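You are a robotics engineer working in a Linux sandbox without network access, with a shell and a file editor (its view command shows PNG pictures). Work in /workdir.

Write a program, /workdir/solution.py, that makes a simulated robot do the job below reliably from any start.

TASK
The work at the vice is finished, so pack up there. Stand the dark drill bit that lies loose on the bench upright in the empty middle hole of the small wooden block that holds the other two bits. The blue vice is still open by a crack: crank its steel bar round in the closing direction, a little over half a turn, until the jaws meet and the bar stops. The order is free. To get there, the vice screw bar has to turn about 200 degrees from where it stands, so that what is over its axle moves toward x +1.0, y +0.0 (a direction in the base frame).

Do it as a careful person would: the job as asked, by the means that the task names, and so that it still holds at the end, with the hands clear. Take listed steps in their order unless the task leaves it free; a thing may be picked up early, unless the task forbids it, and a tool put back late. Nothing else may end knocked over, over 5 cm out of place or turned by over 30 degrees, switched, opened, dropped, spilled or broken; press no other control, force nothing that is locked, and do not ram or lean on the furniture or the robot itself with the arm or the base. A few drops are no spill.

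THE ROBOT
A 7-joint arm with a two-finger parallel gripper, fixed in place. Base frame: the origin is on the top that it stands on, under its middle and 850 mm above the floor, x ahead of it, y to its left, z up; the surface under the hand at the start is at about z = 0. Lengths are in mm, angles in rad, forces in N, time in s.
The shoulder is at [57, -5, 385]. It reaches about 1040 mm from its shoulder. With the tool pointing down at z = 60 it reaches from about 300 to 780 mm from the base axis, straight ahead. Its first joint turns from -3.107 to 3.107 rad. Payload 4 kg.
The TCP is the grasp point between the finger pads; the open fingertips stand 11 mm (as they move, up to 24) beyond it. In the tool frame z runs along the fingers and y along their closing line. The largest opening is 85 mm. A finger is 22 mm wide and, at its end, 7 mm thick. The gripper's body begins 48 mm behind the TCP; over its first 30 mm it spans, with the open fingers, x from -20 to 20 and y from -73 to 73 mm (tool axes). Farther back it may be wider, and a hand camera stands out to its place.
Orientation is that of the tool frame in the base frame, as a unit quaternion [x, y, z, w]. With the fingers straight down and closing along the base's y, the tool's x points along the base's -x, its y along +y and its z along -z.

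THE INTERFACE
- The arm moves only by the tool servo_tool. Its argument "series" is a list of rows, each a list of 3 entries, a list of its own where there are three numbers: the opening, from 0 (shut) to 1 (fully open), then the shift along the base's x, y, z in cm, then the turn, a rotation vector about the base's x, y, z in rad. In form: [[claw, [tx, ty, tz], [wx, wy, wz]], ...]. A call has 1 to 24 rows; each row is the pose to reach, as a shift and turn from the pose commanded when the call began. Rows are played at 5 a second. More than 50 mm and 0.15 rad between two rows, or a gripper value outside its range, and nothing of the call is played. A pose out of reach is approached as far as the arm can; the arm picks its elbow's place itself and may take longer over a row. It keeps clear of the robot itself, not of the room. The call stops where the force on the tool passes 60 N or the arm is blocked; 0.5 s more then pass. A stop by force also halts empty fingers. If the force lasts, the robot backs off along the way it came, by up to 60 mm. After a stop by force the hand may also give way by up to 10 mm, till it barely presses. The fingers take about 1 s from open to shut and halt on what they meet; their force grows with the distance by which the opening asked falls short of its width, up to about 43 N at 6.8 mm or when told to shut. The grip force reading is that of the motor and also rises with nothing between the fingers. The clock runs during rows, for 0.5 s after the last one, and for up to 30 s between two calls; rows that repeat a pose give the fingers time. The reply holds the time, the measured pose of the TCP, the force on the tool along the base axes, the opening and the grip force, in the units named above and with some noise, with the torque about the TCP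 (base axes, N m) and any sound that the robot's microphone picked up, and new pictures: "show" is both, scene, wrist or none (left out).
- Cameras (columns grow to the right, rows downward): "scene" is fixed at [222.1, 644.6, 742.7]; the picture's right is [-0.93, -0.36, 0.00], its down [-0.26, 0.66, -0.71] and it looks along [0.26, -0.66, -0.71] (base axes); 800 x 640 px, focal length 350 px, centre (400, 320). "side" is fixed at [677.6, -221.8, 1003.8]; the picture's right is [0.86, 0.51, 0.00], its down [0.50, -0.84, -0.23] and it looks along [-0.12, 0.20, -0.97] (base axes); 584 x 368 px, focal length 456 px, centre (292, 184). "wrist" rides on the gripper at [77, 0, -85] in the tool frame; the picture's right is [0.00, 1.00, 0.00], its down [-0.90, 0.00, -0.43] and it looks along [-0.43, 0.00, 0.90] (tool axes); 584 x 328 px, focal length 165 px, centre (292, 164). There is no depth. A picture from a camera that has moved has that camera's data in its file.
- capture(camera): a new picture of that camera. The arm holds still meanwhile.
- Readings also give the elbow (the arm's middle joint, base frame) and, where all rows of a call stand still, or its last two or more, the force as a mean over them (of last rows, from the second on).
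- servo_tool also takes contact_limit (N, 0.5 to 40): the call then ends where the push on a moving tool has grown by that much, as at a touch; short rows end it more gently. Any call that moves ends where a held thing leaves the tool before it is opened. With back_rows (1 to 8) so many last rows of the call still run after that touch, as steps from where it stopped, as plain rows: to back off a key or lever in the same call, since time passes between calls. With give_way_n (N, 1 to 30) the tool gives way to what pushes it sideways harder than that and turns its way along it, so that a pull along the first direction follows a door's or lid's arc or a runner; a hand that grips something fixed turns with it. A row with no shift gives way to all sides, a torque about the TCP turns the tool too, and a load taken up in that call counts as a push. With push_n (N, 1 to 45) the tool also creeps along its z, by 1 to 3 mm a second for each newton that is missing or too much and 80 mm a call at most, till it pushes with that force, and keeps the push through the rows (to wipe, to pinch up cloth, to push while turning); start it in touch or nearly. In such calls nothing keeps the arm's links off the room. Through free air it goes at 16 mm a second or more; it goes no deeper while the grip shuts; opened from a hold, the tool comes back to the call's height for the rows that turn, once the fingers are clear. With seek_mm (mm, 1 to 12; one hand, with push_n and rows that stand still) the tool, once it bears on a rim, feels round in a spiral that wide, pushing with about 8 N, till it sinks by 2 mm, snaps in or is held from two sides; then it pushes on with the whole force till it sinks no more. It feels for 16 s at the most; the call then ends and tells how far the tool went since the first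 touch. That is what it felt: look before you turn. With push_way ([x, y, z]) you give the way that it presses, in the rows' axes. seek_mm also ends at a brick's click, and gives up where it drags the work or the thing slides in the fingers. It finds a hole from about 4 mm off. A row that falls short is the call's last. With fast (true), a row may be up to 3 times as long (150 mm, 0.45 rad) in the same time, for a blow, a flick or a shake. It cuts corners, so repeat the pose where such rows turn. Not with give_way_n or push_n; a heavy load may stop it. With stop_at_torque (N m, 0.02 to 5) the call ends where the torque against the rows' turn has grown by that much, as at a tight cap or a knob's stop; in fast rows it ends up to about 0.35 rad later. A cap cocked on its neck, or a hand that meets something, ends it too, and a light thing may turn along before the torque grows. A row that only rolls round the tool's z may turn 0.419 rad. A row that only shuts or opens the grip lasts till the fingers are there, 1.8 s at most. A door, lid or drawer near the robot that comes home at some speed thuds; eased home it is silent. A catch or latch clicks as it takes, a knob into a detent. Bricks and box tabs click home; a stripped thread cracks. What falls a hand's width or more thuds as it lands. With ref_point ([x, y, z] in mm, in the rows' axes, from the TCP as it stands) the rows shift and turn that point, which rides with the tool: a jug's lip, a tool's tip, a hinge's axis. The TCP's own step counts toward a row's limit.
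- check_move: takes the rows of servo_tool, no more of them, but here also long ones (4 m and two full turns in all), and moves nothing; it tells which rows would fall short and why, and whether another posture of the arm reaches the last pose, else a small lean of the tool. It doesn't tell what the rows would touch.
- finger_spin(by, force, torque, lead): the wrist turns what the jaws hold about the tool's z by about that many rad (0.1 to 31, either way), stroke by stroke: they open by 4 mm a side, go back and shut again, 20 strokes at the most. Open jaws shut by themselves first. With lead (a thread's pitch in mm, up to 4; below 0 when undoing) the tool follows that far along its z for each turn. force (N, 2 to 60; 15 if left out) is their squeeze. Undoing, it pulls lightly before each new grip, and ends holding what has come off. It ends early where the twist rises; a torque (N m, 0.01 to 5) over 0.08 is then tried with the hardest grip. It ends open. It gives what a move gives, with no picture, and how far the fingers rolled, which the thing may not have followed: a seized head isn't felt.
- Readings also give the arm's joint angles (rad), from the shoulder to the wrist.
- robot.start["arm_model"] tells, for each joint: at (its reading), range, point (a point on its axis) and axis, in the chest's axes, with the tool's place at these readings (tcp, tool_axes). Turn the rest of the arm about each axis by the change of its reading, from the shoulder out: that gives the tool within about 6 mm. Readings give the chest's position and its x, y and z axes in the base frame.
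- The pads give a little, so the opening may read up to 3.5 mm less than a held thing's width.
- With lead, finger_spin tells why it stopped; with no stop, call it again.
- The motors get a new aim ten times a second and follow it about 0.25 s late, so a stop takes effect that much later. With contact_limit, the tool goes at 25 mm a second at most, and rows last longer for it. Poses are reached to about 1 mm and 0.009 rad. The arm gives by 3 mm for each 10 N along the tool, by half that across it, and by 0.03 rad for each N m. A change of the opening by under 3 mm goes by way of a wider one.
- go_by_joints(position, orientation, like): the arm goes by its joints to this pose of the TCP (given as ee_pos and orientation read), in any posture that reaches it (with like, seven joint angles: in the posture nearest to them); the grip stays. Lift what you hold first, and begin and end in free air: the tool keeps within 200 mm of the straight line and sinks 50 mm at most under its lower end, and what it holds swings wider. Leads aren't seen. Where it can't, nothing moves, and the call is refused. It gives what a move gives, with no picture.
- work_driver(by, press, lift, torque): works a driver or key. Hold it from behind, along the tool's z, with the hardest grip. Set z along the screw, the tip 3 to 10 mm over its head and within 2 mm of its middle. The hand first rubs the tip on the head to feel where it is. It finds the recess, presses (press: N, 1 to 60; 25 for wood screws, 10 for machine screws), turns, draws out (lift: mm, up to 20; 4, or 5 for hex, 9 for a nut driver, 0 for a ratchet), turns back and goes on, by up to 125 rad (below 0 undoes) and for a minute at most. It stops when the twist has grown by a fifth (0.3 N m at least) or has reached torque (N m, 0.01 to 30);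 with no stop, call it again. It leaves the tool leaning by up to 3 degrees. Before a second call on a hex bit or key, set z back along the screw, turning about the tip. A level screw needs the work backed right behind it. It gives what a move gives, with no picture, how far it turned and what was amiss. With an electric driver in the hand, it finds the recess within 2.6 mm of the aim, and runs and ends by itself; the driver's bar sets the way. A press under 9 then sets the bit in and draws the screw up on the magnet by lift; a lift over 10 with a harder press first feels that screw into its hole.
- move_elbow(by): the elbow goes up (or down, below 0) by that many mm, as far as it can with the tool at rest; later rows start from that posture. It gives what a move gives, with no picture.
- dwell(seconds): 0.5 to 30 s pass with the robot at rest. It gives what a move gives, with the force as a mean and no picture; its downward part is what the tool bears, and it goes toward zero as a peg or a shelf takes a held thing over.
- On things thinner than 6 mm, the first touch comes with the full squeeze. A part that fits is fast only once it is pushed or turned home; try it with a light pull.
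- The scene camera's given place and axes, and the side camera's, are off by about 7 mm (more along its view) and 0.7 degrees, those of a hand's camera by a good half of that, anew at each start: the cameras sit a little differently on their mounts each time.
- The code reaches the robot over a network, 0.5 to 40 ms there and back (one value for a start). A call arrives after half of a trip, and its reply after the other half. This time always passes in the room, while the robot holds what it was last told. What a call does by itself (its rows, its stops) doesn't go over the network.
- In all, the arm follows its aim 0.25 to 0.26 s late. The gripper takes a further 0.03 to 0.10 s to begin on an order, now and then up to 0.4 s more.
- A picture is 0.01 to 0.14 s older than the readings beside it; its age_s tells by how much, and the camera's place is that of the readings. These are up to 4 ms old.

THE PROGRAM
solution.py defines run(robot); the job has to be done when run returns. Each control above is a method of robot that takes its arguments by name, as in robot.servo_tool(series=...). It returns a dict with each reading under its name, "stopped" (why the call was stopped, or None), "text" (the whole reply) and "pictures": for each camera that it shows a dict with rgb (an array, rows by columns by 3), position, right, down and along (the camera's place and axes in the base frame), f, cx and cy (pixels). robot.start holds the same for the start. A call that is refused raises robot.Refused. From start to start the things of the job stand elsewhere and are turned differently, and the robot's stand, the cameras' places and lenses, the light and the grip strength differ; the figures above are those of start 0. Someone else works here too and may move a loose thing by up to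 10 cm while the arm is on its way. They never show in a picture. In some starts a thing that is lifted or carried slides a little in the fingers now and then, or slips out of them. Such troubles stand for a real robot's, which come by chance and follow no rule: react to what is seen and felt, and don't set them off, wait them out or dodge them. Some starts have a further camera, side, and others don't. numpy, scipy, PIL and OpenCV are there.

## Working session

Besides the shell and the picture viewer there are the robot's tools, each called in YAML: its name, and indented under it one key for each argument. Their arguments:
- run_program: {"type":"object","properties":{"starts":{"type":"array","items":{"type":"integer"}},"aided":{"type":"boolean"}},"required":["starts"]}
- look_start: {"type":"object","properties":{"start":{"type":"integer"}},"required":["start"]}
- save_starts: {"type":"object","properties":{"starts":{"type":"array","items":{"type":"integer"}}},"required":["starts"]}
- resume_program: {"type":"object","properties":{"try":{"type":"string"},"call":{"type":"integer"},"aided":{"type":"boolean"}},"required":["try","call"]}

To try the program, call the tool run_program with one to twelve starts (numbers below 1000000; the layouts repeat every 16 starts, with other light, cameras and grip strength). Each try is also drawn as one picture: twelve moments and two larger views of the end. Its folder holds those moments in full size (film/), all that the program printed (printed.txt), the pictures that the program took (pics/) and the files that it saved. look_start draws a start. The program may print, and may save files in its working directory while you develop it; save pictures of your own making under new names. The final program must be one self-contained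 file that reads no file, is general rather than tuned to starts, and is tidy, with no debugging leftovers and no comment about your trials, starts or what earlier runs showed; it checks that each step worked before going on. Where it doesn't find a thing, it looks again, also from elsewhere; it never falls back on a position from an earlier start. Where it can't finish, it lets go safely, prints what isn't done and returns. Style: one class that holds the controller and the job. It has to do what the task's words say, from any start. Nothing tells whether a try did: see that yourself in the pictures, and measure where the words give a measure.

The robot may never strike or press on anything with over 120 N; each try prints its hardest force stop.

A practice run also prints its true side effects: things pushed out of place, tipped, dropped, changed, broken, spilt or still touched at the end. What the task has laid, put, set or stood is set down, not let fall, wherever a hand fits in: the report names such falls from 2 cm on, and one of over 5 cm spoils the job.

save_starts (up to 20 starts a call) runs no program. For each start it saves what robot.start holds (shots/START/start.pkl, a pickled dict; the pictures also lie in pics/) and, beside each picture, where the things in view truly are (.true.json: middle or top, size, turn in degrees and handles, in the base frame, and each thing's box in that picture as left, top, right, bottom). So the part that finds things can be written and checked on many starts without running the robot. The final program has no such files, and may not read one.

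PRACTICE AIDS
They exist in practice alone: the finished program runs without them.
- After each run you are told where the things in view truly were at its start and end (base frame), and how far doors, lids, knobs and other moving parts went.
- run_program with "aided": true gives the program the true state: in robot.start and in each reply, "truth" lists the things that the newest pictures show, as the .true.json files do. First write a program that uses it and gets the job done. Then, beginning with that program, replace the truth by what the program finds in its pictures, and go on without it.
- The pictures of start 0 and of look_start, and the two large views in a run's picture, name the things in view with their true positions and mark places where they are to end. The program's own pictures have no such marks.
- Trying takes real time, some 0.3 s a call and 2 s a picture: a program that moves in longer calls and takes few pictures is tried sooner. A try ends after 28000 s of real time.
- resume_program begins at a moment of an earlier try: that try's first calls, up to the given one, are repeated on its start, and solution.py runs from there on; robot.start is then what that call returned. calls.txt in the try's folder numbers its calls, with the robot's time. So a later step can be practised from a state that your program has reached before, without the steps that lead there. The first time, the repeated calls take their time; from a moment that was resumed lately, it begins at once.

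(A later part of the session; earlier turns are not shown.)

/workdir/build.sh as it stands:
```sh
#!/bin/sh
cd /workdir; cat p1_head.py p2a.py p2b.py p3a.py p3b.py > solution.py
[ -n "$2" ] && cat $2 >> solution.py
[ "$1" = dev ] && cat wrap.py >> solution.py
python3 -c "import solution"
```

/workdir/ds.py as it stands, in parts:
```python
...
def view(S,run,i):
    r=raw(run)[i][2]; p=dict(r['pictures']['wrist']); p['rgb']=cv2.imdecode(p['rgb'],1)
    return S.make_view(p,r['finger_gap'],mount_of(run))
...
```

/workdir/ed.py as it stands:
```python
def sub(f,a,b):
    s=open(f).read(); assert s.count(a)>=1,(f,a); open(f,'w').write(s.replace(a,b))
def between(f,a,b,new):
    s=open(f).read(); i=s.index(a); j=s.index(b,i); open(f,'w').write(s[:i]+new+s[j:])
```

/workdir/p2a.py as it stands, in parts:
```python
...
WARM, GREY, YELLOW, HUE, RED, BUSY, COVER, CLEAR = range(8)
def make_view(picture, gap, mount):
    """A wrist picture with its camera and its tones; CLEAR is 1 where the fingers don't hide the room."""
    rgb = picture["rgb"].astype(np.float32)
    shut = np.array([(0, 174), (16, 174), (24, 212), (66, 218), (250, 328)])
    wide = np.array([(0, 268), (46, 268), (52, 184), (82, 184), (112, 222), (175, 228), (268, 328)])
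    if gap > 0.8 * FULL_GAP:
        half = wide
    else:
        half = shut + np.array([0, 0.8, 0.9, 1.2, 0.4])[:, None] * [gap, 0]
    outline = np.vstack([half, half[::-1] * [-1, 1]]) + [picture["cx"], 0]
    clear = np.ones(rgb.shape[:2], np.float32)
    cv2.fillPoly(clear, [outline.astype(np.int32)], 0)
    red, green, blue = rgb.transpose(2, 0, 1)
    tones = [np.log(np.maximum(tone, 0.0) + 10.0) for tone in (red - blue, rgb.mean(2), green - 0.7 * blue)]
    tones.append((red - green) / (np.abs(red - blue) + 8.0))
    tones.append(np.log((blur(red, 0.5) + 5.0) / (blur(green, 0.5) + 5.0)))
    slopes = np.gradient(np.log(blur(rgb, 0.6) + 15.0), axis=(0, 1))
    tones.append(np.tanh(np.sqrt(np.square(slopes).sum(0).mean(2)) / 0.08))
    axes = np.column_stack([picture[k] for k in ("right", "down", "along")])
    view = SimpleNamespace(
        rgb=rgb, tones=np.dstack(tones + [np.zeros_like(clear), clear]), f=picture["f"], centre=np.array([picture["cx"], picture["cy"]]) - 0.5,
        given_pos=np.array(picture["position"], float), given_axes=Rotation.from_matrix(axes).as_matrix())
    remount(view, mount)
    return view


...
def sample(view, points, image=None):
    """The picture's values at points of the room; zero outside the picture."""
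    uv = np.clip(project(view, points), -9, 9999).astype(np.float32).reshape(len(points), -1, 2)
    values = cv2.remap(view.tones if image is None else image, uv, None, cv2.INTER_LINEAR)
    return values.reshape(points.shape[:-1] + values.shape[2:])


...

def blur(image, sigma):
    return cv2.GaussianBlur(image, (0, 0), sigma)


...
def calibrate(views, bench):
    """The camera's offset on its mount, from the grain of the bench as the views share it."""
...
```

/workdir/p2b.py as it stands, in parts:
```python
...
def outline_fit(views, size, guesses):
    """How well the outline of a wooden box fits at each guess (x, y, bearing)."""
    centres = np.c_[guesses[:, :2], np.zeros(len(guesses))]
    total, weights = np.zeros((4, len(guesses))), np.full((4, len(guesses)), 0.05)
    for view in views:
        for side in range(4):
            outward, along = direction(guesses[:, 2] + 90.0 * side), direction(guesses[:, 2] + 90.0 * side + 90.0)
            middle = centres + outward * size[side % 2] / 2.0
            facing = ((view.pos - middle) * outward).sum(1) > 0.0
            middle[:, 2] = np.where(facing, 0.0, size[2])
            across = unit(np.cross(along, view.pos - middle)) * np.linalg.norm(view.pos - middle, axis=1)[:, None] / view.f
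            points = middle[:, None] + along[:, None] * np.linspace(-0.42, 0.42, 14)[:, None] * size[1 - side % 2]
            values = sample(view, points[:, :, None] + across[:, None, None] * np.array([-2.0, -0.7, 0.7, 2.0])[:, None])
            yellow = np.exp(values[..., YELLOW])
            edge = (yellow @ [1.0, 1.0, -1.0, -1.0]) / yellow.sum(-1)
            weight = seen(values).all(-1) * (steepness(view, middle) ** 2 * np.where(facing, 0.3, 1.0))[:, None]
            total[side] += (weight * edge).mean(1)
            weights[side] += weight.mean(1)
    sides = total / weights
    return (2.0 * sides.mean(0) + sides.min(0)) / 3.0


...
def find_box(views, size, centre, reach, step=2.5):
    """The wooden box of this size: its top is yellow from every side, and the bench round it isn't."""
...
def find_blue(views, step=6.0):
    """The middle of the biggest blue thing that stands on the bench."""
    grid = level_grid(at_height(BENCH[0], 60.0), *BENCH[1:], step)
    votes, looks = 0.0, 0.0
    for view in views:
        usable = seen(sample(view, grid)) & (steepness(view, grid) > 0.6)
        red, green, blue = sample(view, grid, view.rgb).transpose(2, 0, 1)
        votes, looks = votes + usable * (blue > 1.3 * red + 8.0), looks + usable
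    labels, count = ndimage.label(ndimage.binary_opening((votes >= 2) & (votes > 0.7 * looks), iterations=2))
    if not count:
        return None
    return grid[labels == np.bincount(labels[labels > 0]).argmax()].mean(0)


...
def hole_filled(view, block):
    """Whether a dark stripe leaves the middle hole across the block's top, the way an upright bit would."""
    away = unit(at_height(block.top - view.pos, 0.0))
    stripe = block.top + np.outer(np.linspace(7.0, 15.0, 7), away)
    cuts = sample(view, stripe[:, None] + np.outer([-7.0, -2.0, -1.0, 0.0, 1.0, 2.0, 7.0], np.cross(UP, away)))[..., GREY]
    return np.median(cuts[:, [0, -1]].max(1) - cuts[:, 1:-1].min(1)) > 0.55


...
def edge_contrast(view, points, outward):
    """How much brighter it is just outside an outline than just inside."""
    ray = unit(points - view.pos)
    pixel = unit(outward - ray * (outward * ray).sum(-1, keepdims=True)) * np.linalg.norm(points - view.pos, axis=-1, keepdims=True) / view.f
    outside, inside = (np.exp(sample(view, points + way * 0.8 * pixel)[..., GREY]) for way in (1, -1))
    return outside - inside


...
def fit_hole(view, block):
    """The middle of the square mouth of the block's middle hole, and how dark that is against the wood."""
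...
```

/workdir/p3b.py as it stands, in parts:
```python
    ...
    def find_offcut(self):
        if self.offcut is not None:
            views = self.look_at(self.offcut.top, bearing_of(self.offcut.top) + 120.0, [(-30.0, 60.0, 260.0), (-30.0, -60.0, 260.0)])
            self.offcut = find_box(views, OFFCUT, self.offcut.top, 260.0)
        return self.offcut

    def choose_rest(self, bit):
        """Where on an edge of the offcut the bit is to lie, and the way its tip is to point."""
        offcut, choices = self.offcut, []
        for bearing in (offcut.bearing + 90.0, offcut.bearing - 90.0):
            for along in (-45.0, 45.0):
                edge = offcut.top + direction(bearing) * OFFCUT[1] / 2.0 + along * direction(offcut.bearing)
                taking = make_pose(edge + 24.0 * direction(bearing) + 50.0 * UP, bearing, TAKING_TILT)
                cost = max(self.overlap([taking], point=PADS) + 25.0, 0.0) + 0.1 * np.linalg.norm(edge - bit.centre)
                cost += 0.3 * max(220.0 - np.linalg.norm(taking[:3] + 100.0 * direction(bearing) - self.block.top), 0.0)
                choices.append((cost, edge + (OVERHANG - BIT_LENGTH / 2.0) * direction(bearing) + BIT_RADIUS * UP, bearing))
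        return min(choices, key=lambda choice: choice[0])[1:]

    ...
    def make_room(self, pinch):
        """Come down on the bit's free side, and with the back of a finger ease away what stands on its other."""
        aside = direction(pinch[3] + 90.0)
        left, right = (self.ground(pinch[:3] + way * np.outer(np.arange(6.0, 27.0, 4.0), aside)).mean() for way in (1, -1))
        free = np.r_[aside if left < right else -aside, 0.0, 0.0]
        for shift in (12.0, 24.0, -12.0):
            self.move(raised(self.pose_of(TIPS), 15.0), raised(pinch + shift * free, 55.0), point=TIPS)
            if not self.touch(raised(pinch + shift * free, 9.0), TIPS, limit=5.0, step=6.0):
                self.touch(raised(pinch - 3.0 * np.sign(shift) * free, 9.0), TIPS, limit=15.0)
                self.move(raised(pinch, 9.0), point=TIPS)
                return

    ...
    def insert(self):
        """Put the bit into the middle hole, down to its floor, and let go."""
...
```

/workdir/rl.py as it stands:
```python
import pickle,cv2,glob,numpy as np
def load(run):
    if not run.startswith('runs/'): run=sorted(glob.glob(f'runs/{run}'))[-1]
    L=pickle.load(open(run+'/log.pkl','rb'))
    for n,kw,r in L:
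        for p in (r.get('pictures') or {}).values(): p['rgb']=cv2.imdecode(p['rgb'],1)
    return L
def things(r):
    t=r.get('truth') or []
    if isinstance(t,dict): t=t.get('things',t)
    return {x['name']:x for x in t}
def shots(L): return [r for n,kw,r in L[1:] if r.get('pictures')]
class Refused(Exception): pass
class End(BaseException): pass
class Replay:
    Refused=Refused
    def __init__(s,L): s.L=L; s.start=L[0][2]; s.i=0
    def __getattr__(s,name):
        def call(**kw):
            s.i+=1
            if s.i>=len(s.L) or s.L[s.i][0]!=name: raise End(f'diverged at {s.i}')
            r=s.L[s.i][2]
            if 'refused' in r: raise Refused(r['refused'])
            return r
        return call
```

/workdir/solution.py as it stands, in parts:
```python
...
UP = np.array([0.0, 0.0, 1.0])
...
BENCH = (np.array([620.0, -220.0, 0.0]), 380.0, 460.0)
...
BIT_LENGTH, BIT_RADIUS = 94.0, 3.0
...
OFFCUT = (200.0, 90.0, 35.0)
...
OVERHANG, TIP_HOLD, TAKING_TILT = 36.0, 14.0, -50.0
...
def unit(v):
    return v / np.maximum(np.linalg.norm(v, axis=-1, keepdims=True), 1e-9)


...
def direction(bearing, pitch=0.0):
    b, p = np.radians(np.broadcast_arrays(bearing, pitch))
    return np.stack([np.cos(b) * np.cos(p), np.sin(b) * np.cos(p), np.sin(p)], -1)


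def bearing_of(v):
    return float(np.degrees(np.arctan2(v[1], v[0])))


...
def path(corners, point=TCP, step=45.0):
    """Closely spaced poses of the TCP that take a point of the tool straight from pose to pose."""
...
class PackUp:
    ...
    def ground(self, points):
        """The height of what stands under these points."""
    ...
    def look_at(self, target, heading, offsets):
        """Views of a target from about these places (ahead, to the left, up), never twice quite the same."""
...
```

```bash
cd /workdir && python3 - <<'E'
from ed import *
sub('p2a.py','''        rgb=rgb, tones=np.dstack(tones + [np.zeros_like(clear), clear]), f=picture["f"], centre=np.array([picture["cx"], picture["cy"]]) - 0.5,
''','''        rgb=rgb, tones=np.dstack(tones + [np.zeros_like(clear), clear]),
        f=picture["f"], centre=np.array([picture["cx"], picture["cy"]]) - 0.5,
''')
sub('p2a.py','''def blur(image, sigma):''','''def pixel_size(view, points):
    return np.linalg.norm(points - view.pos, axis=-1, keepdims=True) / view.f


def blur(image, sigma):''')
sub('p2b.py','''unit(np.cross(along, view.pos - middle)) * np.linalg.norm(view.pos - middle, axis=1)[:, None] / view.f''','''unit(np.cross(along, view.pos - middle)) * pixel_size(view, middle)''')
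sub('p2b.py','''            values = sample(view, points[:, :, None] + across[:, None, None] * np.array([-2.0, -0.7, 0.7, 2.0])[:, None])''',
'''            values = sample(view, points[:, :, None] + across[:, None, None] * np.c_[[-2.0, -0.7, 0.7, 2.0]])''')
sub('p2b.py','''    cuts = sample(view, stripe[:, None] + np.outer([-7.0, -2.0, -1.0, 0.0, 1.0, 2.0, 7.0], np.cross(UP, away)))[..., GREY]
''','''    across = np.outer([-7.0, -2.0, -1.0, 0.0, 1.0, 2.0, 7.0], np.cross(UP, away))
    cuts = sample(view, stripe[:, None] + across)[..., GREY]
''')
sub('p2b.py','''* np.linalg.norm(points - view.pos, axis=-1, keepdims=True) / view.f
    outside''','''* pixel_size(view, points)
    outside''')
sub('p2b.py','red, green, blue = sample(view, grid, view.rgb)','red, _, blue = sample(view, grid, view.rgb)')
sub('p3b.py','''            views = self.look_at(self.offcut.top, bearing_of(self.offcut.top) + 120.0, [(-30.0, 60.0, 260.0), (-30.0, -60.0, 260.0)])
            self.offcut = find_box(views, OFFCUT, self.offcut.top, 260.0)
''','''            place = self.offcut.top
            views = self.look_at(place, bearing_of(place) + 120.0, [(-30.0, 60.0, 260.0), (-30.0, -60.0, 260.0)])
            self.offcut = find_box(views, OFFCUT, place, 260.0)
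''')
sub('p3b.py','''                choices.append((cost, edge + (OVERHANG - BIT_LENGTH / 2.0) * direction(bearing) + BIT_RADIUS * UP, bearing))
''','''                centre = edge + (OVERHANG - BIT_LENGTH / 2.0) * direction(bearing) + BIT_RADIUS * UP
                choices.append((cost, centre, bearing))
''')
sub('p3b.py','''        left, right = (self.ground(pinch[:3] + way * np.outer(np.arange(6.0, 27.0, 4.0), aside)).mean() for way in (1, -1))
''','''        flank = np.outer(np.arange(6.0, 27.0, 4.0), aside)
        left, right = (self.ground(pinch[:3] + way * flank).mean() for way in (1, -1))
''')
E
./build.sh; awk 'length>120' solution.py; python3 - <<'E'
import numpy as np
print(np.c_[[-2.0, -0.7, 0.7, 2.0]].shape)
import importlib.util,sys
sys.path.insert(0,'/workdir')
import rl, solution as S, keep_020 as K
L=rl.load('021_start33')
sh=rl.shots(L)[:9]
for M in (S,K):
    vs=[M.make_view(r['pictures']['wrist'],r['finger_gap'],np.zeros(6)) for r in sh]
    M.calibrate(vs,M.BENCH)
    b=M.find_box(vs,M.BLOCK,M.BENCH[0],M.BENCH[2]); print(b, M.fit_hole(vs[1],b), [M.hole_filled(v,b) for v in vs[:3]])
E
```

```text
(4, 1)
namespace(top=array([ 532.82860471, -261.15427642,   30.        ]), bearing=np.float64(140.58242633296888), size=(120.0, 40.0, 30.0), score=0.34835527174596254) (array([ 532.82182296, -261.46660038,   30.        ]), np.float32(1.2041427)) [np.False_, np.False_, np.False_]
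namespace(top=array([ 532.82860471, -261.15427642,   30.        ]), bearing=np.float64(140.58242633296888), size=(120.0, 40.0, 30.0), score=0.34835527174596254) (array([ 532.82182296, -261.46660038,   30.        ]), np.float32(1.2041427)) [np.False_, np.False_, np.False_]
```

```bash
cd /workdir && ./build.sh && cp solution.py keep_023.py && ./build.sh dev
```

```text
(no output)
```

run_program:
  starts: [42,43,44,45,46,47,48,49,50,51,52,53]

```text
start 42: the program ran to its end; ended at 269 s after 222 calls; force stops 0; side effects: none; picture: runs/023_start42/film.png
truly, at the start (base frame, mm): medium drill bit middle [651.0, -28.0, 3.0], turned 180.0 degrees; bit block slot top [531.0, -310.0, 7.0], turned -94.0 degrees; vice screw bar middle [830.0, 198.0, 46.0], turned to 200.0 degrees (shut 0.0, open 200.0); timber batten middle [520.0, 50.0, 20.0], turned -178.0 degrees; marked pine block middle [500.0, -140.0, 18.0], turned -176.0 degrees; vice jaw middle [830.0, 124.0, 70.0], slid to 3.3 (shut 0.0, open 80.0); rusty steel plate middle [760.0, -160.0, 6.0], turned 175.0 degrees; thin drill bit middle [534.0, -268.0, 49.0], turned -94.0 degrees; wire wheel middle [700.0, -280.0, 25.0], turned -180.0 degrees; drill bit block middle [531.0, -310.0, 15.0], turned -94.0 degrees; eye bolt middle [785.0, -265.0, 4.0], turned -75.0 degrees; thick drill bit middle [528.0, -352.0, 61.0], turned -94.0 degrees
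truly, at the end (base frame, mm): medium drill bit middle [529.0, -310.0, 55.0], turned -87.0 degrees; bit block slot top [531.0, -309.0, 7.0], turned -94.0 degrees; vice screw bar middle [830.0, 195.0, 46.0], turned to -0.0 degrees (shut 0.0, open 200.0); marked pine block middle [500.0, -140.0, 18.0], turned -176.0 degrees; thick drill bit middle [528.0, -350.0, 61.0], turned -94.0 degrees; drill bit block middle [531.0, -309.0, 15.0], turned -94.0 degrees; cardboard box lid middle [265.0, -248.0, 76.0], turned -175.0 degrees; wire wheel middle [700.0, -280.0, 25.0], turned -180.0 degrees; timber batten middle [520.0, 50.0, 20.0], turned -178.0 degrees; rusty steel plate middle [760.0, -160.0, 6.0], turned 175.0 degrees; eye bolt middle [785.0, -265.0, 4.0], turned -75.0 degrees; white rag middle [486.0, -551.0, 22.0], its own corners [[598.0, -547.0, 3.0], [503.0, -629.0, 4.0], [364.0, -618.0, 3.0], [451.0, -438.0, 3.0]], 31% lying open; coach bolt middle [820.0, -350.0, 12.0], turned -20.0 degrees; sealed battery middle [247.0, -492.0, 48.0], turned -179.0 degrees; bolt middle [890.0, -260.0, 9.0], turned -152.0 degrees
truly, parts that move: vice screw bar turns from 0 (shut) to 200 (open) degrees: 200 at the start, -0 to 200 on the way, -0 at the end; vice jaw slides from 0 (shut) to 80 (open) mm: 3.3 at the start, 0 to 3.3 on the way, -0 at the end; cream charger black clamp lever turns from 0 (shut) to 28 (open) degrees: -0 at the start, -0 to -0 on the way, -0 at the end; drill chuck turns from 0 (shut) to 360 (open) degrees: 0 at the start, 0 to 0 on the way, 0 at the end
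The vice is shut.
The bit stands in its hole.

start 43: the program ran to its end; ended at 296 s after 250 calls; force stops 0; side effects: none; picture: runs/023_start43/film.png
truly, at the start (base frame, mm): medium drill bit middle [651.0, -28.0, 3.0], turned 180.0 degrees; bit block slot top [670.0, -414.0, 7.0], turned -67.0 degrees; vice screw bar middle [830.0, 198.0, 46.0], turned to 200.0 degrees (shut 0.0, open 200.0); cardboard box lid middle [265.0, -248.0, 76.0], turned -175.0 degrees; sealed battery middle [247.0, -492.0, 48.0], turned -179.0 degrees; drill chuck middle [90.0, -254.0, 36.0], turned to 0.0 degrees (shut 0.0, open 360.0); drill plug middle [92.0, -193.0, 21.0], turned 32.0 degrees; grey drill cord middle [-1.0, -283.0, 57.0]; long card packer middle [33.0, -335.0, 21.0], turned -175.0 degrees; marked pine block middle [500.0, -140.0, 18.0], turned -176.0 degrees; cardboard drill box middle [10.0, -269.0, 37.0], turned -175.0 degrees; cream charger black clamp lever middle [45.0, -413.0, 7.0], turned to -0.0 degrees (shut 0.0, open 28.0); mower battery middle [217.0, -625.0, 79.0], turned -179.0 degrees; cream charger black clamp middle [56.0, -438.0, 8.0], turned -8.0 degrees; electric drill middle [-13.0, -298.0, 41.0], turned -175.0 degrees; white rag middle [486.0, -551.0, 22.0], its own corners [[598.0, -547.0, 3.0], [503.0, -629.0, 4.0], [364.0, -619.0, 3.0], [451.0, -438.0, 3.0]], 31% lying open
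truly, at the end (base frame, mm): medium drill bit middle [670.0, -415.0, 55.0], turned 127.0 degrees; bit block slot top [670.0, -414.0, 7.0], turned -67.0 degrees; vice screw bar middle [830.0, 195.0, 46.0], turned to -0.0 degrees (shut 0.0, open 200.0); wire wheel middle [700.0, -280.0, 25.0], turned 180.0 degrees; thick drill bit middle [686.0, -453.0, 61.0], turned -67.0 degrees; drill bit block middle [670.0, -414.0, 15.0], turned -67.0 degrees; eye bolt middle [785.0, -265.0, 4.0], turned -75.0 degrees; coach bolt middle [820.0, -350.0, 12.0], turned -20.0 degrees; rusty steel plate middle [760.0, -160.0, 6.0], turned 175.0 degrees; marked pine block middle [500.0, -140.0, 18.0], turned -176.0 degrees; bolt middle [890.0, -260.0, 9.0], turned -152.0 degrees; white rag middle [486.0, -551.0, 22.0], its own corners [[598.0, -547.0, 3.0], [503.0, -629.0, 4.0], [364.0, -619.0, 3.0], [451.0, -438.0, 3.0]], 31% lying open; cardboard box lid middle [265.0, -248.0, 76.0], turned -175.0 degrees; timber batten middle [520.0, 50.0, 20.0], turned -178.0 degrees; polystyrene block middle [552.0, -704.0, 67.0], turned -157.0 degrees
truly, parts that move: vice screw bar turns from 0 (shut) to 200 (open) degrees: 200 at the start, -0 to 200 on the way, -0 at the end; drill chuck turns from 0 (shut) to 360 (open) degrees: 0 at the start, 0 to 0 on the way, 0 at the end; cream charger black clamp lever turns from 0 (shut) to 28 (open) degrees: -0 at the start, -0 to -0 on the way, -0 at the end; vice jaw slides from 0 (shut) to 80 (open) mm: 3.3 at the start, 0 to 3.3 on the way, -0 at the end
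The vice is shut.
The bit stands in its hole.

start 44: the program ran to its end; ended at 259 s after 219 calls; force stops 0; side effects: none; picture: runs/023_start44/film.png
truly, at the start (base frame, mm): medium drill bit middle [651.0, -28.0, 3.0], turned 180.0 degrees; bit block slot top [484.0, -303.0, 7.0], turned 1.0 degrees; vice screw bar middle [830.0, 198.0, 46.0], turned to 200.0 degrees (shut 0.0, open 200.0); thick drill bit middle [526.0, -303.0, 61.0], turned 1.0 degrees; thin drill bit middle [442.0, -304.0, 49.0], turned 1.0 degrees; marked pine block middle [500.0, -140.0, 18.0], turned -176.0 degrees; drill bit block middle [484.0, -303.0, 15.0], turned 1.0 degrees; cardboard box lid middle [265.0, -248.0, 76.0], turned -175.0 degrees; wire wheel middle [700.0, -280.0, 25.0], turned 180.0 degrees; timber batten middle [520.0, 50.0, 20.0], turned -178.0 degrees; rusty steel plate middle [760.0, -160.0, 6.0], turned 175.0 degrees; eye bolt middle [785.0, -265.0, 4.0], turned -75.0 degrees; coach bolt middle [820.0, -350.0, 12.0], turned -20.0 degrees; white rag middle [486.0, -551.0, 22.0], its own corners [[598.0, -547.0, 3.0], [503.0, -629.0, 4.0], [364.0, -619.0, 3.0], [451.0, -438.0, 3.0]], 31% lying open
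truly, at the end (base frame, mm): medium drill bit middle [483.0, -304.0, 55.0], turned -157.0 degrees; bit block slot top [483.0, -304.0, 7.0], turned 1.0 degrees; vice screw bar middle [830.0, 195.0, 46.0], turned to -0.0 degrees (shut 0.0, open 200.0); thin drill bit middle [441.0, -305.0, 49.0], turned 1.0 degrees; thick drill bit middle [525.0, -303.0, 61.0], turned 1.0 degrees; marked pine block middle [500.0, -140.0, 18.0], turned -176.0 degrees; drill bit block middle [483.0, -304.0, 15.0], turned 1.0 degrees; cardboard box lid middle [265.0, -248.0, 76.0], turned -175.0 degrees; timber batten middle [520.0, 50.0, 20.0], turned -178.0 degrees; wire wheel middle [700.0, -280.0, 25.0], turned 180.0 degrees; rusty steel plate middle [760.0, -160.0, 6.0], turned 175.0 degrees; card scrap middle [139.0, -155.0, 2.0], turned -160.0 degrees; sealed battery middle [247.0, -492.0, 48.0], turned -179.0 degrees; eye bolt middle [785.0, -265.0, 4.0], turned -75.0 degrees; white rag middle [486.0, -551.0, 22.0], its own corners [[598.0, -547.0, 3.0], [503.0, -629.0, 4.0], [364.0, -619.0, 3.0], [451.0, -438.0, 3.0]], 31% lying open; drill plug middle [92.0, -193.0, 21.0], turned 32.0 degrees
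truly, parts that move: vice screw bar turns from 0 (shut) to 200 (open) degrees: 200 at the start, 0 to 200.4 on the way, -0 at the end; vice jaw slides from 0 (shut) to 80 (open) mm: 3.3 at the start, 0 to 3.3 on the way, -0 at the end; drill chuck turns from 0 (shut) to 360 (open) degrees: 0 at the start, 0 to 0 on the way, 0 at the end
The vice is shut.
The bit stands in its hole.

start 45: the program ran to its end; ended at 289 s after 225 calls; force stops 0; side effects: none; picture: runs/023_start45/film.png
truly, at the start (base frame, mm): medium drill bit middle [601.0, -28.0, 3.0], turned 180.0 degrees; bit block slot top [478.0, -276.0, 7.0], turned -83.0 degrees; vice screw bar middle [780.0, 198.0, 46.0], turned to 200.0 degrees (shut 0.0, open 200.0); thick drill bit middle [483.0, -318.0, 61.0], turned -83.0 degrees; drill bit block middle [478.0, -276.0, 15.0], turned -83.0 degrees; wire wheel middle [650.0, -280.0, 25.0], turned -180.0 degrees; marked pine block middle [450.0, -140.0, 18.0], turned -176.0 degrees; eye bolt middle [735.0, -265.0, 4.0], turned -75.0 degrees; rusty steel plate middle [710.0, -160.0, 6.0], turned 175.0 degrees; coach bolt middle [770.0, -350.0, 12.0], turned -20.0 degrees; cardboard box lid middle [215.0, -248.0, 76.0], turned -175.0 degrees; white rag middle [436.0, -551.0, 22.0], its own corners [[548.0, -547.0, 3.0], [453.0, -629.0, 4.0], [314.0, -618.0, 3.0], [401.0, -438.0, 3.0]], 31% lying open; bolt middle [840.0, -260.0, 9.0], turned -152.0 degrees; timber batten middle [470.0, 50.0, 20.0], turned -178.0 degrees
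truly, at the end (base frame, mm): medium drill bit middle [480.0, -275.0, 55.0], turned -41.0 degrees; bit block slot top [480.0, -275.0, 7.0], turned -84.0 degrees; vice screw bar middle [780.0, 195.0, 46.0], turned to -0.0 degrees (shut 0.0, open 200.0); marked pine block middle [450.0, -140.0, 18.0], turned -176.0 degrees; thick drill bit middle [484.0, -317.0, 61.0], turned -84.0 degrees; drill bit block middle [480.0, -275.0, 15.0], turned -84.0 degrees; cardboard box lid middle [215.0, -248.0, 76.0], turned -175.0 degrees; timber batten middle [470.0, 50.0, 20.0], turned -178.0 degrees; wire wheel middle [650.0, -280.0, 25.0], turned -180.0 degrees; rusty steel plate middle [710.0, -160.0, 6.0], turned 175.0 degrees; eye bolt middle [735.0, -265.0, 4.0], turned -75.0 degrees; coach bolt middle [770.0, -350.0, 12.0], turned -20.0 degrees; white rag middle [436.0, -551.0, 22.0], its own corners [[548.0, -547.0, 3.0], [453.0, -629.0, 4.0], [314.0, -618.0, 3.0], [401.0, -438.0, 3.0]], 31% lying open; sealed battery middle [197.0, -492.0, 48.0], turned -179.0 degrees; drill chuck middle [40.0, -254.0, 36.0], turned to 0.0 degrees (shut 0.0, open 360.0)
truly, parts that move: vice screw bar turns from 0 (shut) to 200 (open) degrees: 200 at the start, -0 to 200 on the way, -0 at the end; vice jaw slides from 0 (shut) to 80 (open) mm: 3.3 at the start, 0 to 3.3 on the way, 0 at the end; drill chuck turns from 0 (shut) to 360 (open) degrees: 0 at the start, 0 to 0 on the way, 0 at the end
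The vice is shut.
The bit stands in its hole.

start 46: the program ran to its end; ended at 281 s after 238 calls; force stops 0; side effects: none; picture: runs/023_start46/film.png
truly, at the start (base frame, mm): medium drill bit middle [601.0, -28.0, 3.0], turned 180.0 degrees; bit block slot top [475.0, -353.0, 7.0], turned 155.0 degrees; vice screw bar middle [780.0, 198.0, 46.0], turned to 200.0 degrees (shut 0.0, open 200.0); marked pine block middle [450.0, -140.0, 18.0], turned -176.0 degrees; thick drill bit middle [437.0, -335.0, 61.0], turned 155.0 degrees; thin drill bit middle [513.0, -371.0, 49.0], turned 155.0 degrees; wire wheel middle [650.0, -280.0, 25.0], turned 180.0 degrees; drill bit block middle [475.0, -353.0, 15.0], turned 155.0 degrees; rusty steel plate middle [710.0, -160.0, 6.0], turned 175.0 degrees; timber batten middle [470.0, 50.0, 20.0], turned -178.0 degrees; eye bolt middle [735.0, -265.0, 4.0], turned -75.0 degrees; cardboard box lid middle [215.0, -248.0, 76.0], turned -175.0 degrees; coach bolt middle [770.0, -350.0, 12.0], turned -20.0 degrees; vice jaw middle [780.0, 123.0, 70.0], slid to 3.3 (shut 0.0, open 80.0); bolt middle [840.0, -260.0, 9.0], turned -152.0 degrees
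truly, at the end (base frame, mm): medium drill bit middle [475.0, -354.0, 55.0], turned -12.0 degrees; bit block slot top [475.0, -354.0, 7.0], turned 155.0 degrees; vice screw bar middle [780.0, 195.0, 46.0], turned to -0.0 degrees (shut 0.0, open 200.0); thick drill bit middle [437.0, -336.0, 61.0], turned 155.0 degrees; thin drill bit middle [513.0, -372.0, 49.0], turned 155.0 degrees; marked pine block middle [450.0, -140.0, 18.0], turned -176.0 degrees; drill bit block middle [475.0, -354.0, 15.0], turned 155.0 degrees; cardboard box lid middle [215.0, -248.0, 76.0], turned -175.0 degrees; wire wheel middle [650.0, -280.0, 25.0], turned 180.0 degrees; rusty steel plate middle [710.0, -160.0, 6.0], turned 175.0 degrees; eye bolt middle [735.0, -265.0, 4.0], turned -75.0 degrees; timber batten middle [470.0, 50.0, 20.0], turned -178.0 degrees; white rag middle [436.0, -551.0, 22.0], its own corners [[548.0, -547.0, 3.0], [453.0, -629.0, 4.0], [314.0, -619.0, 3.0], [401.0, -438.0, 3.0]], 31% lying open; coach bolt middle [770.0, -350.0, 12.0], turned -20.0 degrees; sealed battery middle [197.0, -492.0, 48.0], turned -179.0 degrees; bolt middle [840.0, -260.0, 9.0], turned -152.0 degrees
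truly, parts that move: vice screw bar turns from 0 (shut) to 200 (open) degrees: 200 at the start, -0 to 200.1 on the way, -0 at the end; vice jaw slides from 0 (shut) to 80 (open) mm: 3.3 at the start, 0 to 3.3 on the way, 0 at the end; drill chuck turns from 0 (shut) to 360 (open) degrees: 0 at the start, 0 to 0 on the way, 0 at the end; cream charger black clamp lever turns from 0 (shut) to 28 (open) degrees: -0 at the start, -0 to -0 on the way, -0 at the end
The vice is shut.
The bit stands in its hole.

start 47: the program ran to its end; ended at 349 s after 326 calls; force stops 0; side effects: none; picture: runs/023_start47/film.png
truly, at the start (base frame, mm): medium drill bit middle [651.0, -28.0, 3.0], turned 180.0 degrees; bit block slot top [592.0, -340.0, 7.0], turned 19.0 degrees; vice screw bar middle [830.0, 198.0, 46.0], turned to 200.0 degrees (shut 0.0, open 200.0); marked pine block middle [500.0, -140.0, 18.0], turned -176.0 degrees; timber batten middle [520.0, 50.0, 20.0], turned -178.0 degrees; thick drill bit middle [631.0, -326.0, 61.0], turned 19.0 degrees; rusty steel plate middle [760.0, -160.0, 6.0], turned 175.0 degrees; thin drill bit middle [552.0, -354.0, 49.0], turned 19.0 degrees; wire wheel middle [700.0, -280.0, 25.0], turned 180.0 degrees; drill bit block middle [592.0, -340.0, 15.0], turned 19.0 degrees; vice jaw middle [830.0, 123.0, 70.0], slid to 3.3 (shut 0.0, open 80.0); eye bolt middle [785.0, -265.0, 4.0], turned -75.0 degrees; cardboard box lid middle [265.0, -248.0, 76.0], turned -175.0 degrees
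truly, at the end (base frame, mm): medium drill bit middle [591.0, -342.0, 55.0], turned 82.0 degrees; bit block slot top [591.0, -342.0, 7.0], turned 20.0 degrees; vice screw bar middle [830.0, 195.0, 46.0], turned to 0.0 degrees (shut 0.0, open 200.0); thick drill bit middle [631.0, -328.0, 61.0], turned 20.0 degrees; thin drill bit middle [552.0, -357.0, 49.0], turned 20.0 degrees; drill bit block middle [591.0, -342.0, 15.0], turned 20.0 degrees; marked pine block middle [500.0, -140.0, 18.0], turned -176.0 degrees; wire wheel middle [700.0, -280.0, 25.0], turned 180.0 degrees; rusty steel plate middle [760.0, -160.0, 6.0], turned 175.0 degrees; eye bolt middle [785.0, -265.0, 4.0], turned -75.0 degrees; cardboard box lid middle [265.0, -248.0, 76.0], turned -175.0 degrees; coach bolt middle [820.0, -350.0, 12.0], turned -20.0 degrees; timber batten middle [520.0, 50.0, 20.0], turned -178.0 degrees; white rag middle [486.0, -551.0, 22.0], its own corners [[598.0, -547.0, 3.0], [503.0, -629.0, 4.0], [364.0, -619.0, 3.0], [451.0, -438.0, 3.0]], 31% lying open; bolt middle [890.0, -260.0, 9.0], turned -152.0 degrees; sealed battery middle [247.0, -492.0, 48.0], turned -179.0 degrees
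truly, parts that move: vice screw bar turns from 0 (shut) to 200 (open) degrees: 200 at the start, -0 to 200 on the way, 0 at the end; vice jaw slides from 0 (shut) to 80 (open) mm: 3.3 at the start, 0 to 3.3 on the way, 0 at the end; drill chuck turns from 0 (shut) to 360 (open) degrees: 0 at the start, 0 to 0 on the way, 0 at the end
Trying again: the bit isn't in the fingers.
The vice is shut.
The bit stands in its hole.

start 48: the program ran to its end; ended at 272 s after 228 calls; force stops 0; side effects: none; picture: runs/023_start48/film.png
truly, at the start (base frame, mm): medium drill bit middle [651.0, -28.0, 3.0], turned 180.0 degrees; bit block slot top [574.0, -346.0, 7.0], turned 117.0 degrees; vice screw bar middle [830.0, 198.0, 46.0], turned to 200.0 degrees (shut 0.0, open 200.0); timber batten middle [520.0, 50.0, 20.0], turned -178.0 degrees; marked pine block middle [500.0, -140.0, 18.0], turned -176.0 degrees
truly, at the end (base frame, mm): medium drill bit middle [575.0, -348.0, 55.0], turned 159.0 degrees; bit block slot top [575.0, -348.0, 7.0], turned 117.0 degrees; vice screw bar middle [830.0, 195.0, 46.0], turned to -0.0 degrees (shut 0.0, open 200.0); thick drill bit middle [556.0, -310.0, 61.0], turned 117.0 degrees; marked pine block middle [500.0, -140.0, 18.0], turned -176.0 degrees; thin drill bit middle [593.0, -385.0, 49.0], turned 117.0 degrees; drill bit block middle [575.0, -348.0, 15.0], turned 117.0 degrees; wire wheel middle [700.0, -280.0, 25.0], turned 180.0 degrees; cardboard box lid middle [265.0, -248.0, 76.0], turned -175.0 degrees; rusty steel plate middle [760.0, -160.0, 6.0], turned 175.0 degrees; eye bolt middle [785.0, -265.0, 4.0], turned -75.0 degrees; timber batten middle [520.0, 50.0, 20.0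], turned -178.0 degrees; coach bolt middle [820.0, -350.0, 12.0], turned -20.0 degrees; white rag middle [486.0, -551.0, 22.0], its own corners [[598.0, -547.0, 3.0], [503.0, -629.0, 4.0], [364.0, -619.0, 3.0], [451.0, -438.0, 3.0]], 31% lying open; bolt middle [890.0, -260.0, 9.0], turned -152.0 degrees; sealed battery middle [247.0, -492.0, 48.0], turned -179.0 degrees
truly, parts that move: vice screw bar turns from 0 (shut) to 200 (open) degrees: 200 at the start, -0 to 200 on the way, -0 at the end; vice jaw slides from 0 (shut) to 80 (open) mm: 3.3 at the start, 0 to 3.3 on the way, -0 at the end; drill chuck turns from 0 (shut) to 360 (open) degrees: 0 at the start, 0 to 0 on the way, 0 at the end
The vice is shut.
The bit stands in its hole.

start 49: the program ran to its end; ended at 366 s after 342 calls; force stops 0; side effects: none; picture: runs/023_start49/film.png
truly, at the start (base frame, mm): medium drill bit middle [651.0, -28.0, 3.0], turned 180.0 degrees; bit block slot top [533.0, -261.0, 7.0], turned 141.0 degrees; vice screw bar middle [830.0, 198.0, 46.0], turned to 200.0 degrees (shut 0.0, open 200.0); thick drill bit middle [500.0, -235.0, 61.0], turned 141.0 degrees; marked pine block middle [500.0, -140.0, 18.0], turned -176.0 degrees; timber batten middle [520.0, 50.0, 20.0], turned -178.0 degrees; thin drill bit middle [566.0, -287.0, 49.0], turned 141.0 degrees; drill bit block middle [533.0, -261.0, 15.0], turned 141.0 degrees; rusty steel plate middle [760.0, -160.0, 6.0], turned 175.0 degrees; wire wheel middle [700.0, -280.0, 25.0], turned -180.0 degrees; cardboard box lid middle [265.0, -248.0, 76.0], turned -175.0 degrees; vice jaw middle [830.0, 124.0, 70.0], slid to 3.3 (shut 0.0, open 80.0); eye bolt middle [785.0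, -265.0, 4.0], turned -75.0 degrees
truly, at the end (base frame, mm): medium drill bit middle [533.0, -262.0, 55.0], turned 173.0 degrees; bit block slot top [533.0, -262.0, 7.0], turned 141.0 degrees; vice screw bar middle [830.0, 195.0, 46.0], turned to -0.0 degrees (shut 0.0, open 200.0); thick drill bit middle [501.0, -235.0, 61.0], turned 141.0 degrees; marked pine block middle [500.0, -140.0, 18.0], turned -176.0 degrees; thin drill bit middle [566.0, -288.0, 49.0], turned 141.0 degrees; drill bit block middle [533.0, -262.0, 15.0], turned 141.0 degrees; cardboard box lid middle [265.0, -248.0, 76.0], turned -175.0 degrees; timber batten middle [520.0, 50.0, 20.0], turned -178.0 degrees; wire wheel middle [700.0, -280.0, 25.0], turned -180.0 degrees; rusty steel plate middle [760.0, -160.0, 6.0], turned 175.0 degrees; eye bolt middle [785.0, -265.0, 4.0], turned -75.0 degrees; coach bolt middle [820.0, -350.0, 12.0], turned -20.0 degrees; white rag middle [486.0, -551.0, 22.0], its own corners [[598.0, -547.0, 3.0], [503.0, -629.0, 4.0], [364.0, -618.0, 3.0], [451.0, -438.0, 3.0]], 31% lying open; drill chuck middle [90.0, -254.0, 36.0], turned to 0.0 degrees (shut 0.0, open 360.0); sealed battery middle [247.0, -492.0, 48.0], turned -179.0 degrees
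truly, parts that move: vice screw bar turns from 0 (shut) to 200 (open) degrees: 200 at the start, -0 to 200 on the way, -0 at the end; vice jaw slides from 0 (shut) to 80 (open) mm: 3.3 at the start, 0 to 3.3 on the way, -0 at the end; drill chuck turns from 0 (shut) to 360 (open) degrees: 0 at the start, 0 to 0 on the way, 0 at the end
Trying again: the bit isn't in the fingers.
Trying again: the bit isn't in the fingers.
The vice is shut.
The bit stands in its hole.

start 50: the program ran to its end; ended at 270 s after 227 calls; force stops 0; side effects: none; picture: runs/023_start50/film.png
truly, at the start (base frame, mm): medium drill bit middle [651.0, -28.0, 3.0], turned 180.0 degrees; bit block slot top [689.0, -494.0, 7.0], turned 8.0 degrees; vice screw bar middle [830.0, 198.0, 46.0], turned to 200.0 degrees (shut 0.0, open 200.0); sealed battery middle [247.0, -492.0, 48.0], turned -179.0 degrees; cardboard box lid middle [265.0, -248.0, 76.0], turned -175.0 degrees; mower battery middle [217.0, -625.0, 79.0], turned -179.0 degrees; white rag middle [486.0, -551.0, 22.0], its own corners [[598.0, -547.0, 3.0], [503.0, -629.0, 4.0], [364.0, -619.0, 3.0], [451.0, -438.0, 3.0]], 31% lying open; drill chuck middle [90.0, -254.0, 36.0], turned to 0.0 degrees (shut 0.0, open 360.0); cream charger black clamp lever middle [45.0, -413.0, 7.0], turned to -0.0 degrees (shut 0.0, open 28.0); long card packer middle [33.0, -335.0, 21.0], turned -175.0 degrees; drill plug middle [92.0, -193.0, 21.0], turned 32.0 degrees; cream charger black clamp middle [56.0, -438.0, 8.0], turned -8.0 degrees; cream charger mains cord middle [48.0, -546.0, 39.0]; grey drill cord middle [-1.0, -283.0, 57.0]; battery carry handle middle [269.0, -786.0, 149.0], turned to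 -0.0 degrees (shut 0.0, open 95.0); marked pine block middle [500.0, -140.0, 18.0], turned -176.0 degrees
truly, at the end (base frame, mm): medium drill bit middle [689.0, -493.0, 55.0], turned 41.0 degrees; bit block slot top [688.0, -493.0, 7.0], turned 8.0 degrees; vice screw bar middle [830.0, 195.0, 46.0], turned to -0.0 degrees (shut 0.0, open 200.0); thick drill bit middle [730.0, -487.0, 61.0], turned 8.0 degrees; thin drill bit middle [647.0, -499.0, 49.0], turned 8.0 degrees; drill bit block middle [688.0, -493.0, 15.0], turned 8.0 degrees; wire wheel middle [700.0, -280.0, 25.0], turned 180.0 degrees; coach bolt middle [820.0, -350.0, 12.0], turned -20.0 degrees; eye bolt middle [785.0, -265.0, 4.0], turned -75.0 degrees; white rag middle [486.0, -551.0, 22.0], its own corners [[598.0, -547.0, 3.0], [503.0, -629.0, 4.0], [364.0, -619.0, 3.0], [451.0, -438.0, 3.0]], 31% lying open; rusty steel plate middle [760.0, -160.0, 6.0], turned 175.0 degrees; bolt middle [890.0, -260.0, 9.0], turned -152.0 degrees; marked pine block middle [500.0, -140.0, 18.0], turned -176.0 degrees; polystyrene block middle [552.0, -704.0, 67.0], turned -157.0 degrees; cardboard box lid middle [265.0, -248.0, 76.0], turned -175.0 degrees
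truly, parts that move: vice screw bar turns from 0 (shut) to 200 (open) degrees: 200 at the start, 0 to 200 on the way, -0 at the end; drill chuck turns from 0 (shut) to 360 (open) degrees: 0 at the start, 0 to 0 on the way, 0 at the end; cream charger black clamp lever turns from 0 (shut) to 28 (open) degrees: -0 at the start, -0 to -0 on the way, -0 at the end; battery carry handle turns from 0 (shut) to 95 (open) degrees: -0 at the start, -0 to -0 on the way, -0 at the end; vice jaw slides from 0 (shut) to 80 (open) mm: 3.3 at the start, 0 to 3.3 on the way, -0 at the end
The vice is shut.
The bit stands in its hole.

start 51: the program ran to its end; ended at 294 s after 232 calls; force stops 0; side effects: none; picture: runs/023_start51/film.png
truly, at the start (base frame, mm): medium drill bit middle [601.0, -28.0, 3.0], turned 180.0 degrees; bit block slot top [467.0, -305.0, 7.0], turned -14.0 degrees; vice screw bar middle [780.0, 198.0, 46.0], turned to 200.0 degrees (shut 0.0, open 200.0); timber batten middle [470.0, 50.0, 20.0], turned -178.0 degrees; marked pine block middle [450.0, -140.0, 18.0], turned -176.0 degrees; vice jaw middle [780.0, 124.0, 70.0], slid to 3.3 (shut 0.0, open 80.0); rusty steel plate middle [710.0, -160.0, 6.0], turned 175.0 degrees; thin drill bit middle [426.0, -295.0, 49.0], turned -14.0 degrees; thick drill bit middle [508.0, -315.0, 61.0], turned -14.0 degrees
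truly, at the end (base frame, mm): medium drill bit middle [467.0, -305.0, 55.0], turned -25.0 degrees; bit block slot top [467.0, -305.0, 7.0], turned -14.0 degrees; vice screw bar middle [780.0, 195.0, 46.0], turned to -0.0 degrees (shut 0.0, open 200.0); thin drill bit middle [426.0, -295.0, 49.0], turned -14.0 degrees; marked pine block middle [450.0, -140.0, 18.0], turned -176.0 degrees; thick drill bit middle [508.0, -315.0, 61.0], turned -14.0 degrees; drill bit block middle [467.0, -305.0, 15.0], turned -14.0 degrees; cardboard box lid middle [215.0, -248.0, 76.0], turned -175.0 degrees; wire wheel middle [650.0, -280.0, 25.0], turned -180.0 degrees; timber batten middle [470.0, 50.0, 20.0], turned -178.0 degrees; rusty steel plate middle [710.0, -160.0, 6.0], turned 175.0 degrees; eye bolt middle [735.0, -265.0, 4.0], turned -75.0 degrees; white rag middle [436.0, -551.0, 22.0], its own corners [[548.0, -547.0, 3.0], [453.0, -629.0, 4.0], [314.0, -618.0, 3.0], [401.0, -438.0, 3.0]], 31% lying open; coach bolt middle [770.0, -350.0, 12.0], turned -20.0 degrees; sealed battery middle [197.0, -492.0, 48.0], turned -179.0 degrees; drill plug middle [42.0, -193.0, 21.0], turned 32.0 degrees
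truly, parts that move: vice screw bar turns from 0 (shut) to 200 (open) degrees: 200 at the start, 0 to 200 on the way, -0 at the end; vice jaw slides from 0 (shut) to 80 (open) mm: 3.3 at the start, 0 to 3.3 on the way, -0 at the end; drill chuck turns from 0 (shut) to 360 (open) degrees: 0 at the start, 0 to 0 on the way, 0 at the end
The vice is shut.
The bit stands in its hole.

start 52: the program ran to its end; ended at 276 s after 224 calls; force stops 0; side effects: none; picture: runs/023_start52/film.png
truly, at the start (base frame, mm): medium drill bit middle [651.0, -28.0, 3.0], turned 180.0 degrees; bit block slot top [488.0, -264.0, 7.0], turned -164.0 degrees; vice screw bar middle [830.0, 198.0, 46.0], turned to 200.0 degrees (shut 0.0, open 200.0); thick drill bit middle [447.0, -276.0, 61.0], turned -164.0 degrees; marked pine block middle [500.0, -140.0, 18.0], turned -176.0 degrees; drill bit block middle [488.0, -264.0, 15.0], turned -164.0 degrees; cardboard box lid middle [265.0, -248.0, 76.0], turned -175.0 degrees; timber batten middle [520.0, 50.0, 20.0], turned -178.0 degrees; wire wheel middle [700.0, -280.0, 25.0], turned 180.0 degrees; rusty steel plate middle [760.0, -160.0, 6.0], turned 175.0 degrees
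truly, at the end (base frame, mm): medium drill bit middle [488.0, -265.0, 55.0], turned -131.0 degrees; bit block slot top [488.0, -264.0, 7.0], turned -164.0 degrees; vice screw bar middle [830.0, 195.0, 46.0], turned to 0.0 degrees (shut 0.0, open 200.0); thick drill bit middle [448.0, -276.0, 61.0], turned -164.0 degrees; marked pine block middle [500.0, -140.0, 18.0], turned -176.0 degrees; thin drill bit middle [528.0, -253.0, 49.0], turned -164.0 degrees; drill bit block middle [488.0, -264.0, 15.0], turned -164.0 degrees; cardboard box lid middle [265.0, -248.0, 76.0], turned -175.0 degrees; timber batten middle [520.0, 50.0, 20.0], turned -178.0 degrees; wire wheel middle [700.0, -280.0, 25.0], turned 180.0 degrees; rusty steel plate middle [760.0, -160.0, 6.0], turned 175.0 degrees; drill plug middle [92.0, -193.0, 21.0], turned 32.0 degrees; eye bolt middle [785.0, -265.0, 4.0], turned -75.0 degrees; drill chuck middle [90.0, -254.0, 36.0], turned to 0.0 degrees (shut 0.0, open 360.0); sealed battery middle [247.0, -492.0, 48.0], turned -179.0 degrees; white rag middle [486.0, -551.0, 22.0], its own corners [[598.0, -547.0, 3.0], [503.0, -629.0, 4.0], [364.0, -619.0, 3.0], [451.0, -438.0, 3.0]], 31% lying open
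truly, parts that move: vice screw bar turns from 0 (shut) to 200 (open) degrees: 200 at the start, -0 to 200 on the way, 0 at the end; vice jaw slides from 0 (shut) to 80 (open) mm: 3.3 at the start, 0 to 3.3 on the way, 0 at the end; drill chuck turns from 0 (shut) to 360 (open) degrees: 0 at the start, 0 to 0 on the way, 0 at the end
The vice is shut.
The bit stands in its hole.

start 53: the program ran to its end; ended at 278 s after 232 calls; force stops 0; side effects: none; picture: runs/023_start53/film.png
truly, at the start (base frame, mm): medium drill bit middle [651.0, -28.0, 3.0], turned 180.0 degrees; bit block slot top [618.0, -313.0, 7.0], turned -115.0 degrees; vice screw bar middle [830.0, 198.0, 46.0], turned to 200.0 degrees (shut 0.0, open 200.0); timber batten middle [520.0, 50.0, 20.0], turned -178.0 degrees; marked pine block middle [500.0, -140.0, 18.0], turned -176.0 degrees
truly, at the end (base frame, mm): medium drill bit middle [617.0, -313.0, 55.0], turned 68.0 degrees; bit block slot top [618.0, -313.0, 7.0], turned -115.0 degrees; vice screw bar middle [830.0, 195.0, 46.0], turned to -0.0 degrees (shut 0.0, open 200.0); thick drill bit middle [600.0, -351.0, 61.0], turned -115.0 degrees; marked pine block middle [500.0, -140.0, 18.0], turned -176.0 degrees; drill bit block middle [618.0, -313.0, 15.0], turned -115.0 degrees; wire wheel middle [700.0, -280.0, 25.0], turned -180.0 degrees; rusty steel plate middle [760.0, -160.0, 6.0], turned 175.0 degrees; eye bolt middle [785.0, -265.0, 4.0], turned -75.0 degrees; timber batten middle [520.0, 50.0, 20.0], turned -178.0 degrees; coach bolt middle [820.0, -350.0, 12.0], turned -20.0 degrees; cardboard box lid middle [265.0, -248.0, 76.0], turned -175.0 degrees; bolt middle [890.0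, -260.0, 9.0], turned -152.0 degrees; white rag middle [486.0, -551.0, 22.0], its own corners [[598.0, -547.0, 3.0], [503.0, -629.0, 4.0], [364.0, -618.0, 3.0], [451.0, -438.0, 3.0]], 31% lying open; vice jaw middle [830.0, 120.0, 70.0], slid to 0.0 (shut 0.0, open 80.0)
truly, parts that move: vice screw bar turns from 0 (shut) to 200 (open) degrees: 200 at the start, -0 to 200 on the way, -0 at the end; vice jaw slides from 0 (shut) to 80 (open) mm: 3.3 at the start, 0 to 3.3 on the way, 0 at the end; drill chuck turns from 0 (shut) to 360 (open) degrees: 0 at the start, 0 to 0 on the way, 0 at the end
The vice is shut.
The bit stands in its hole.
```

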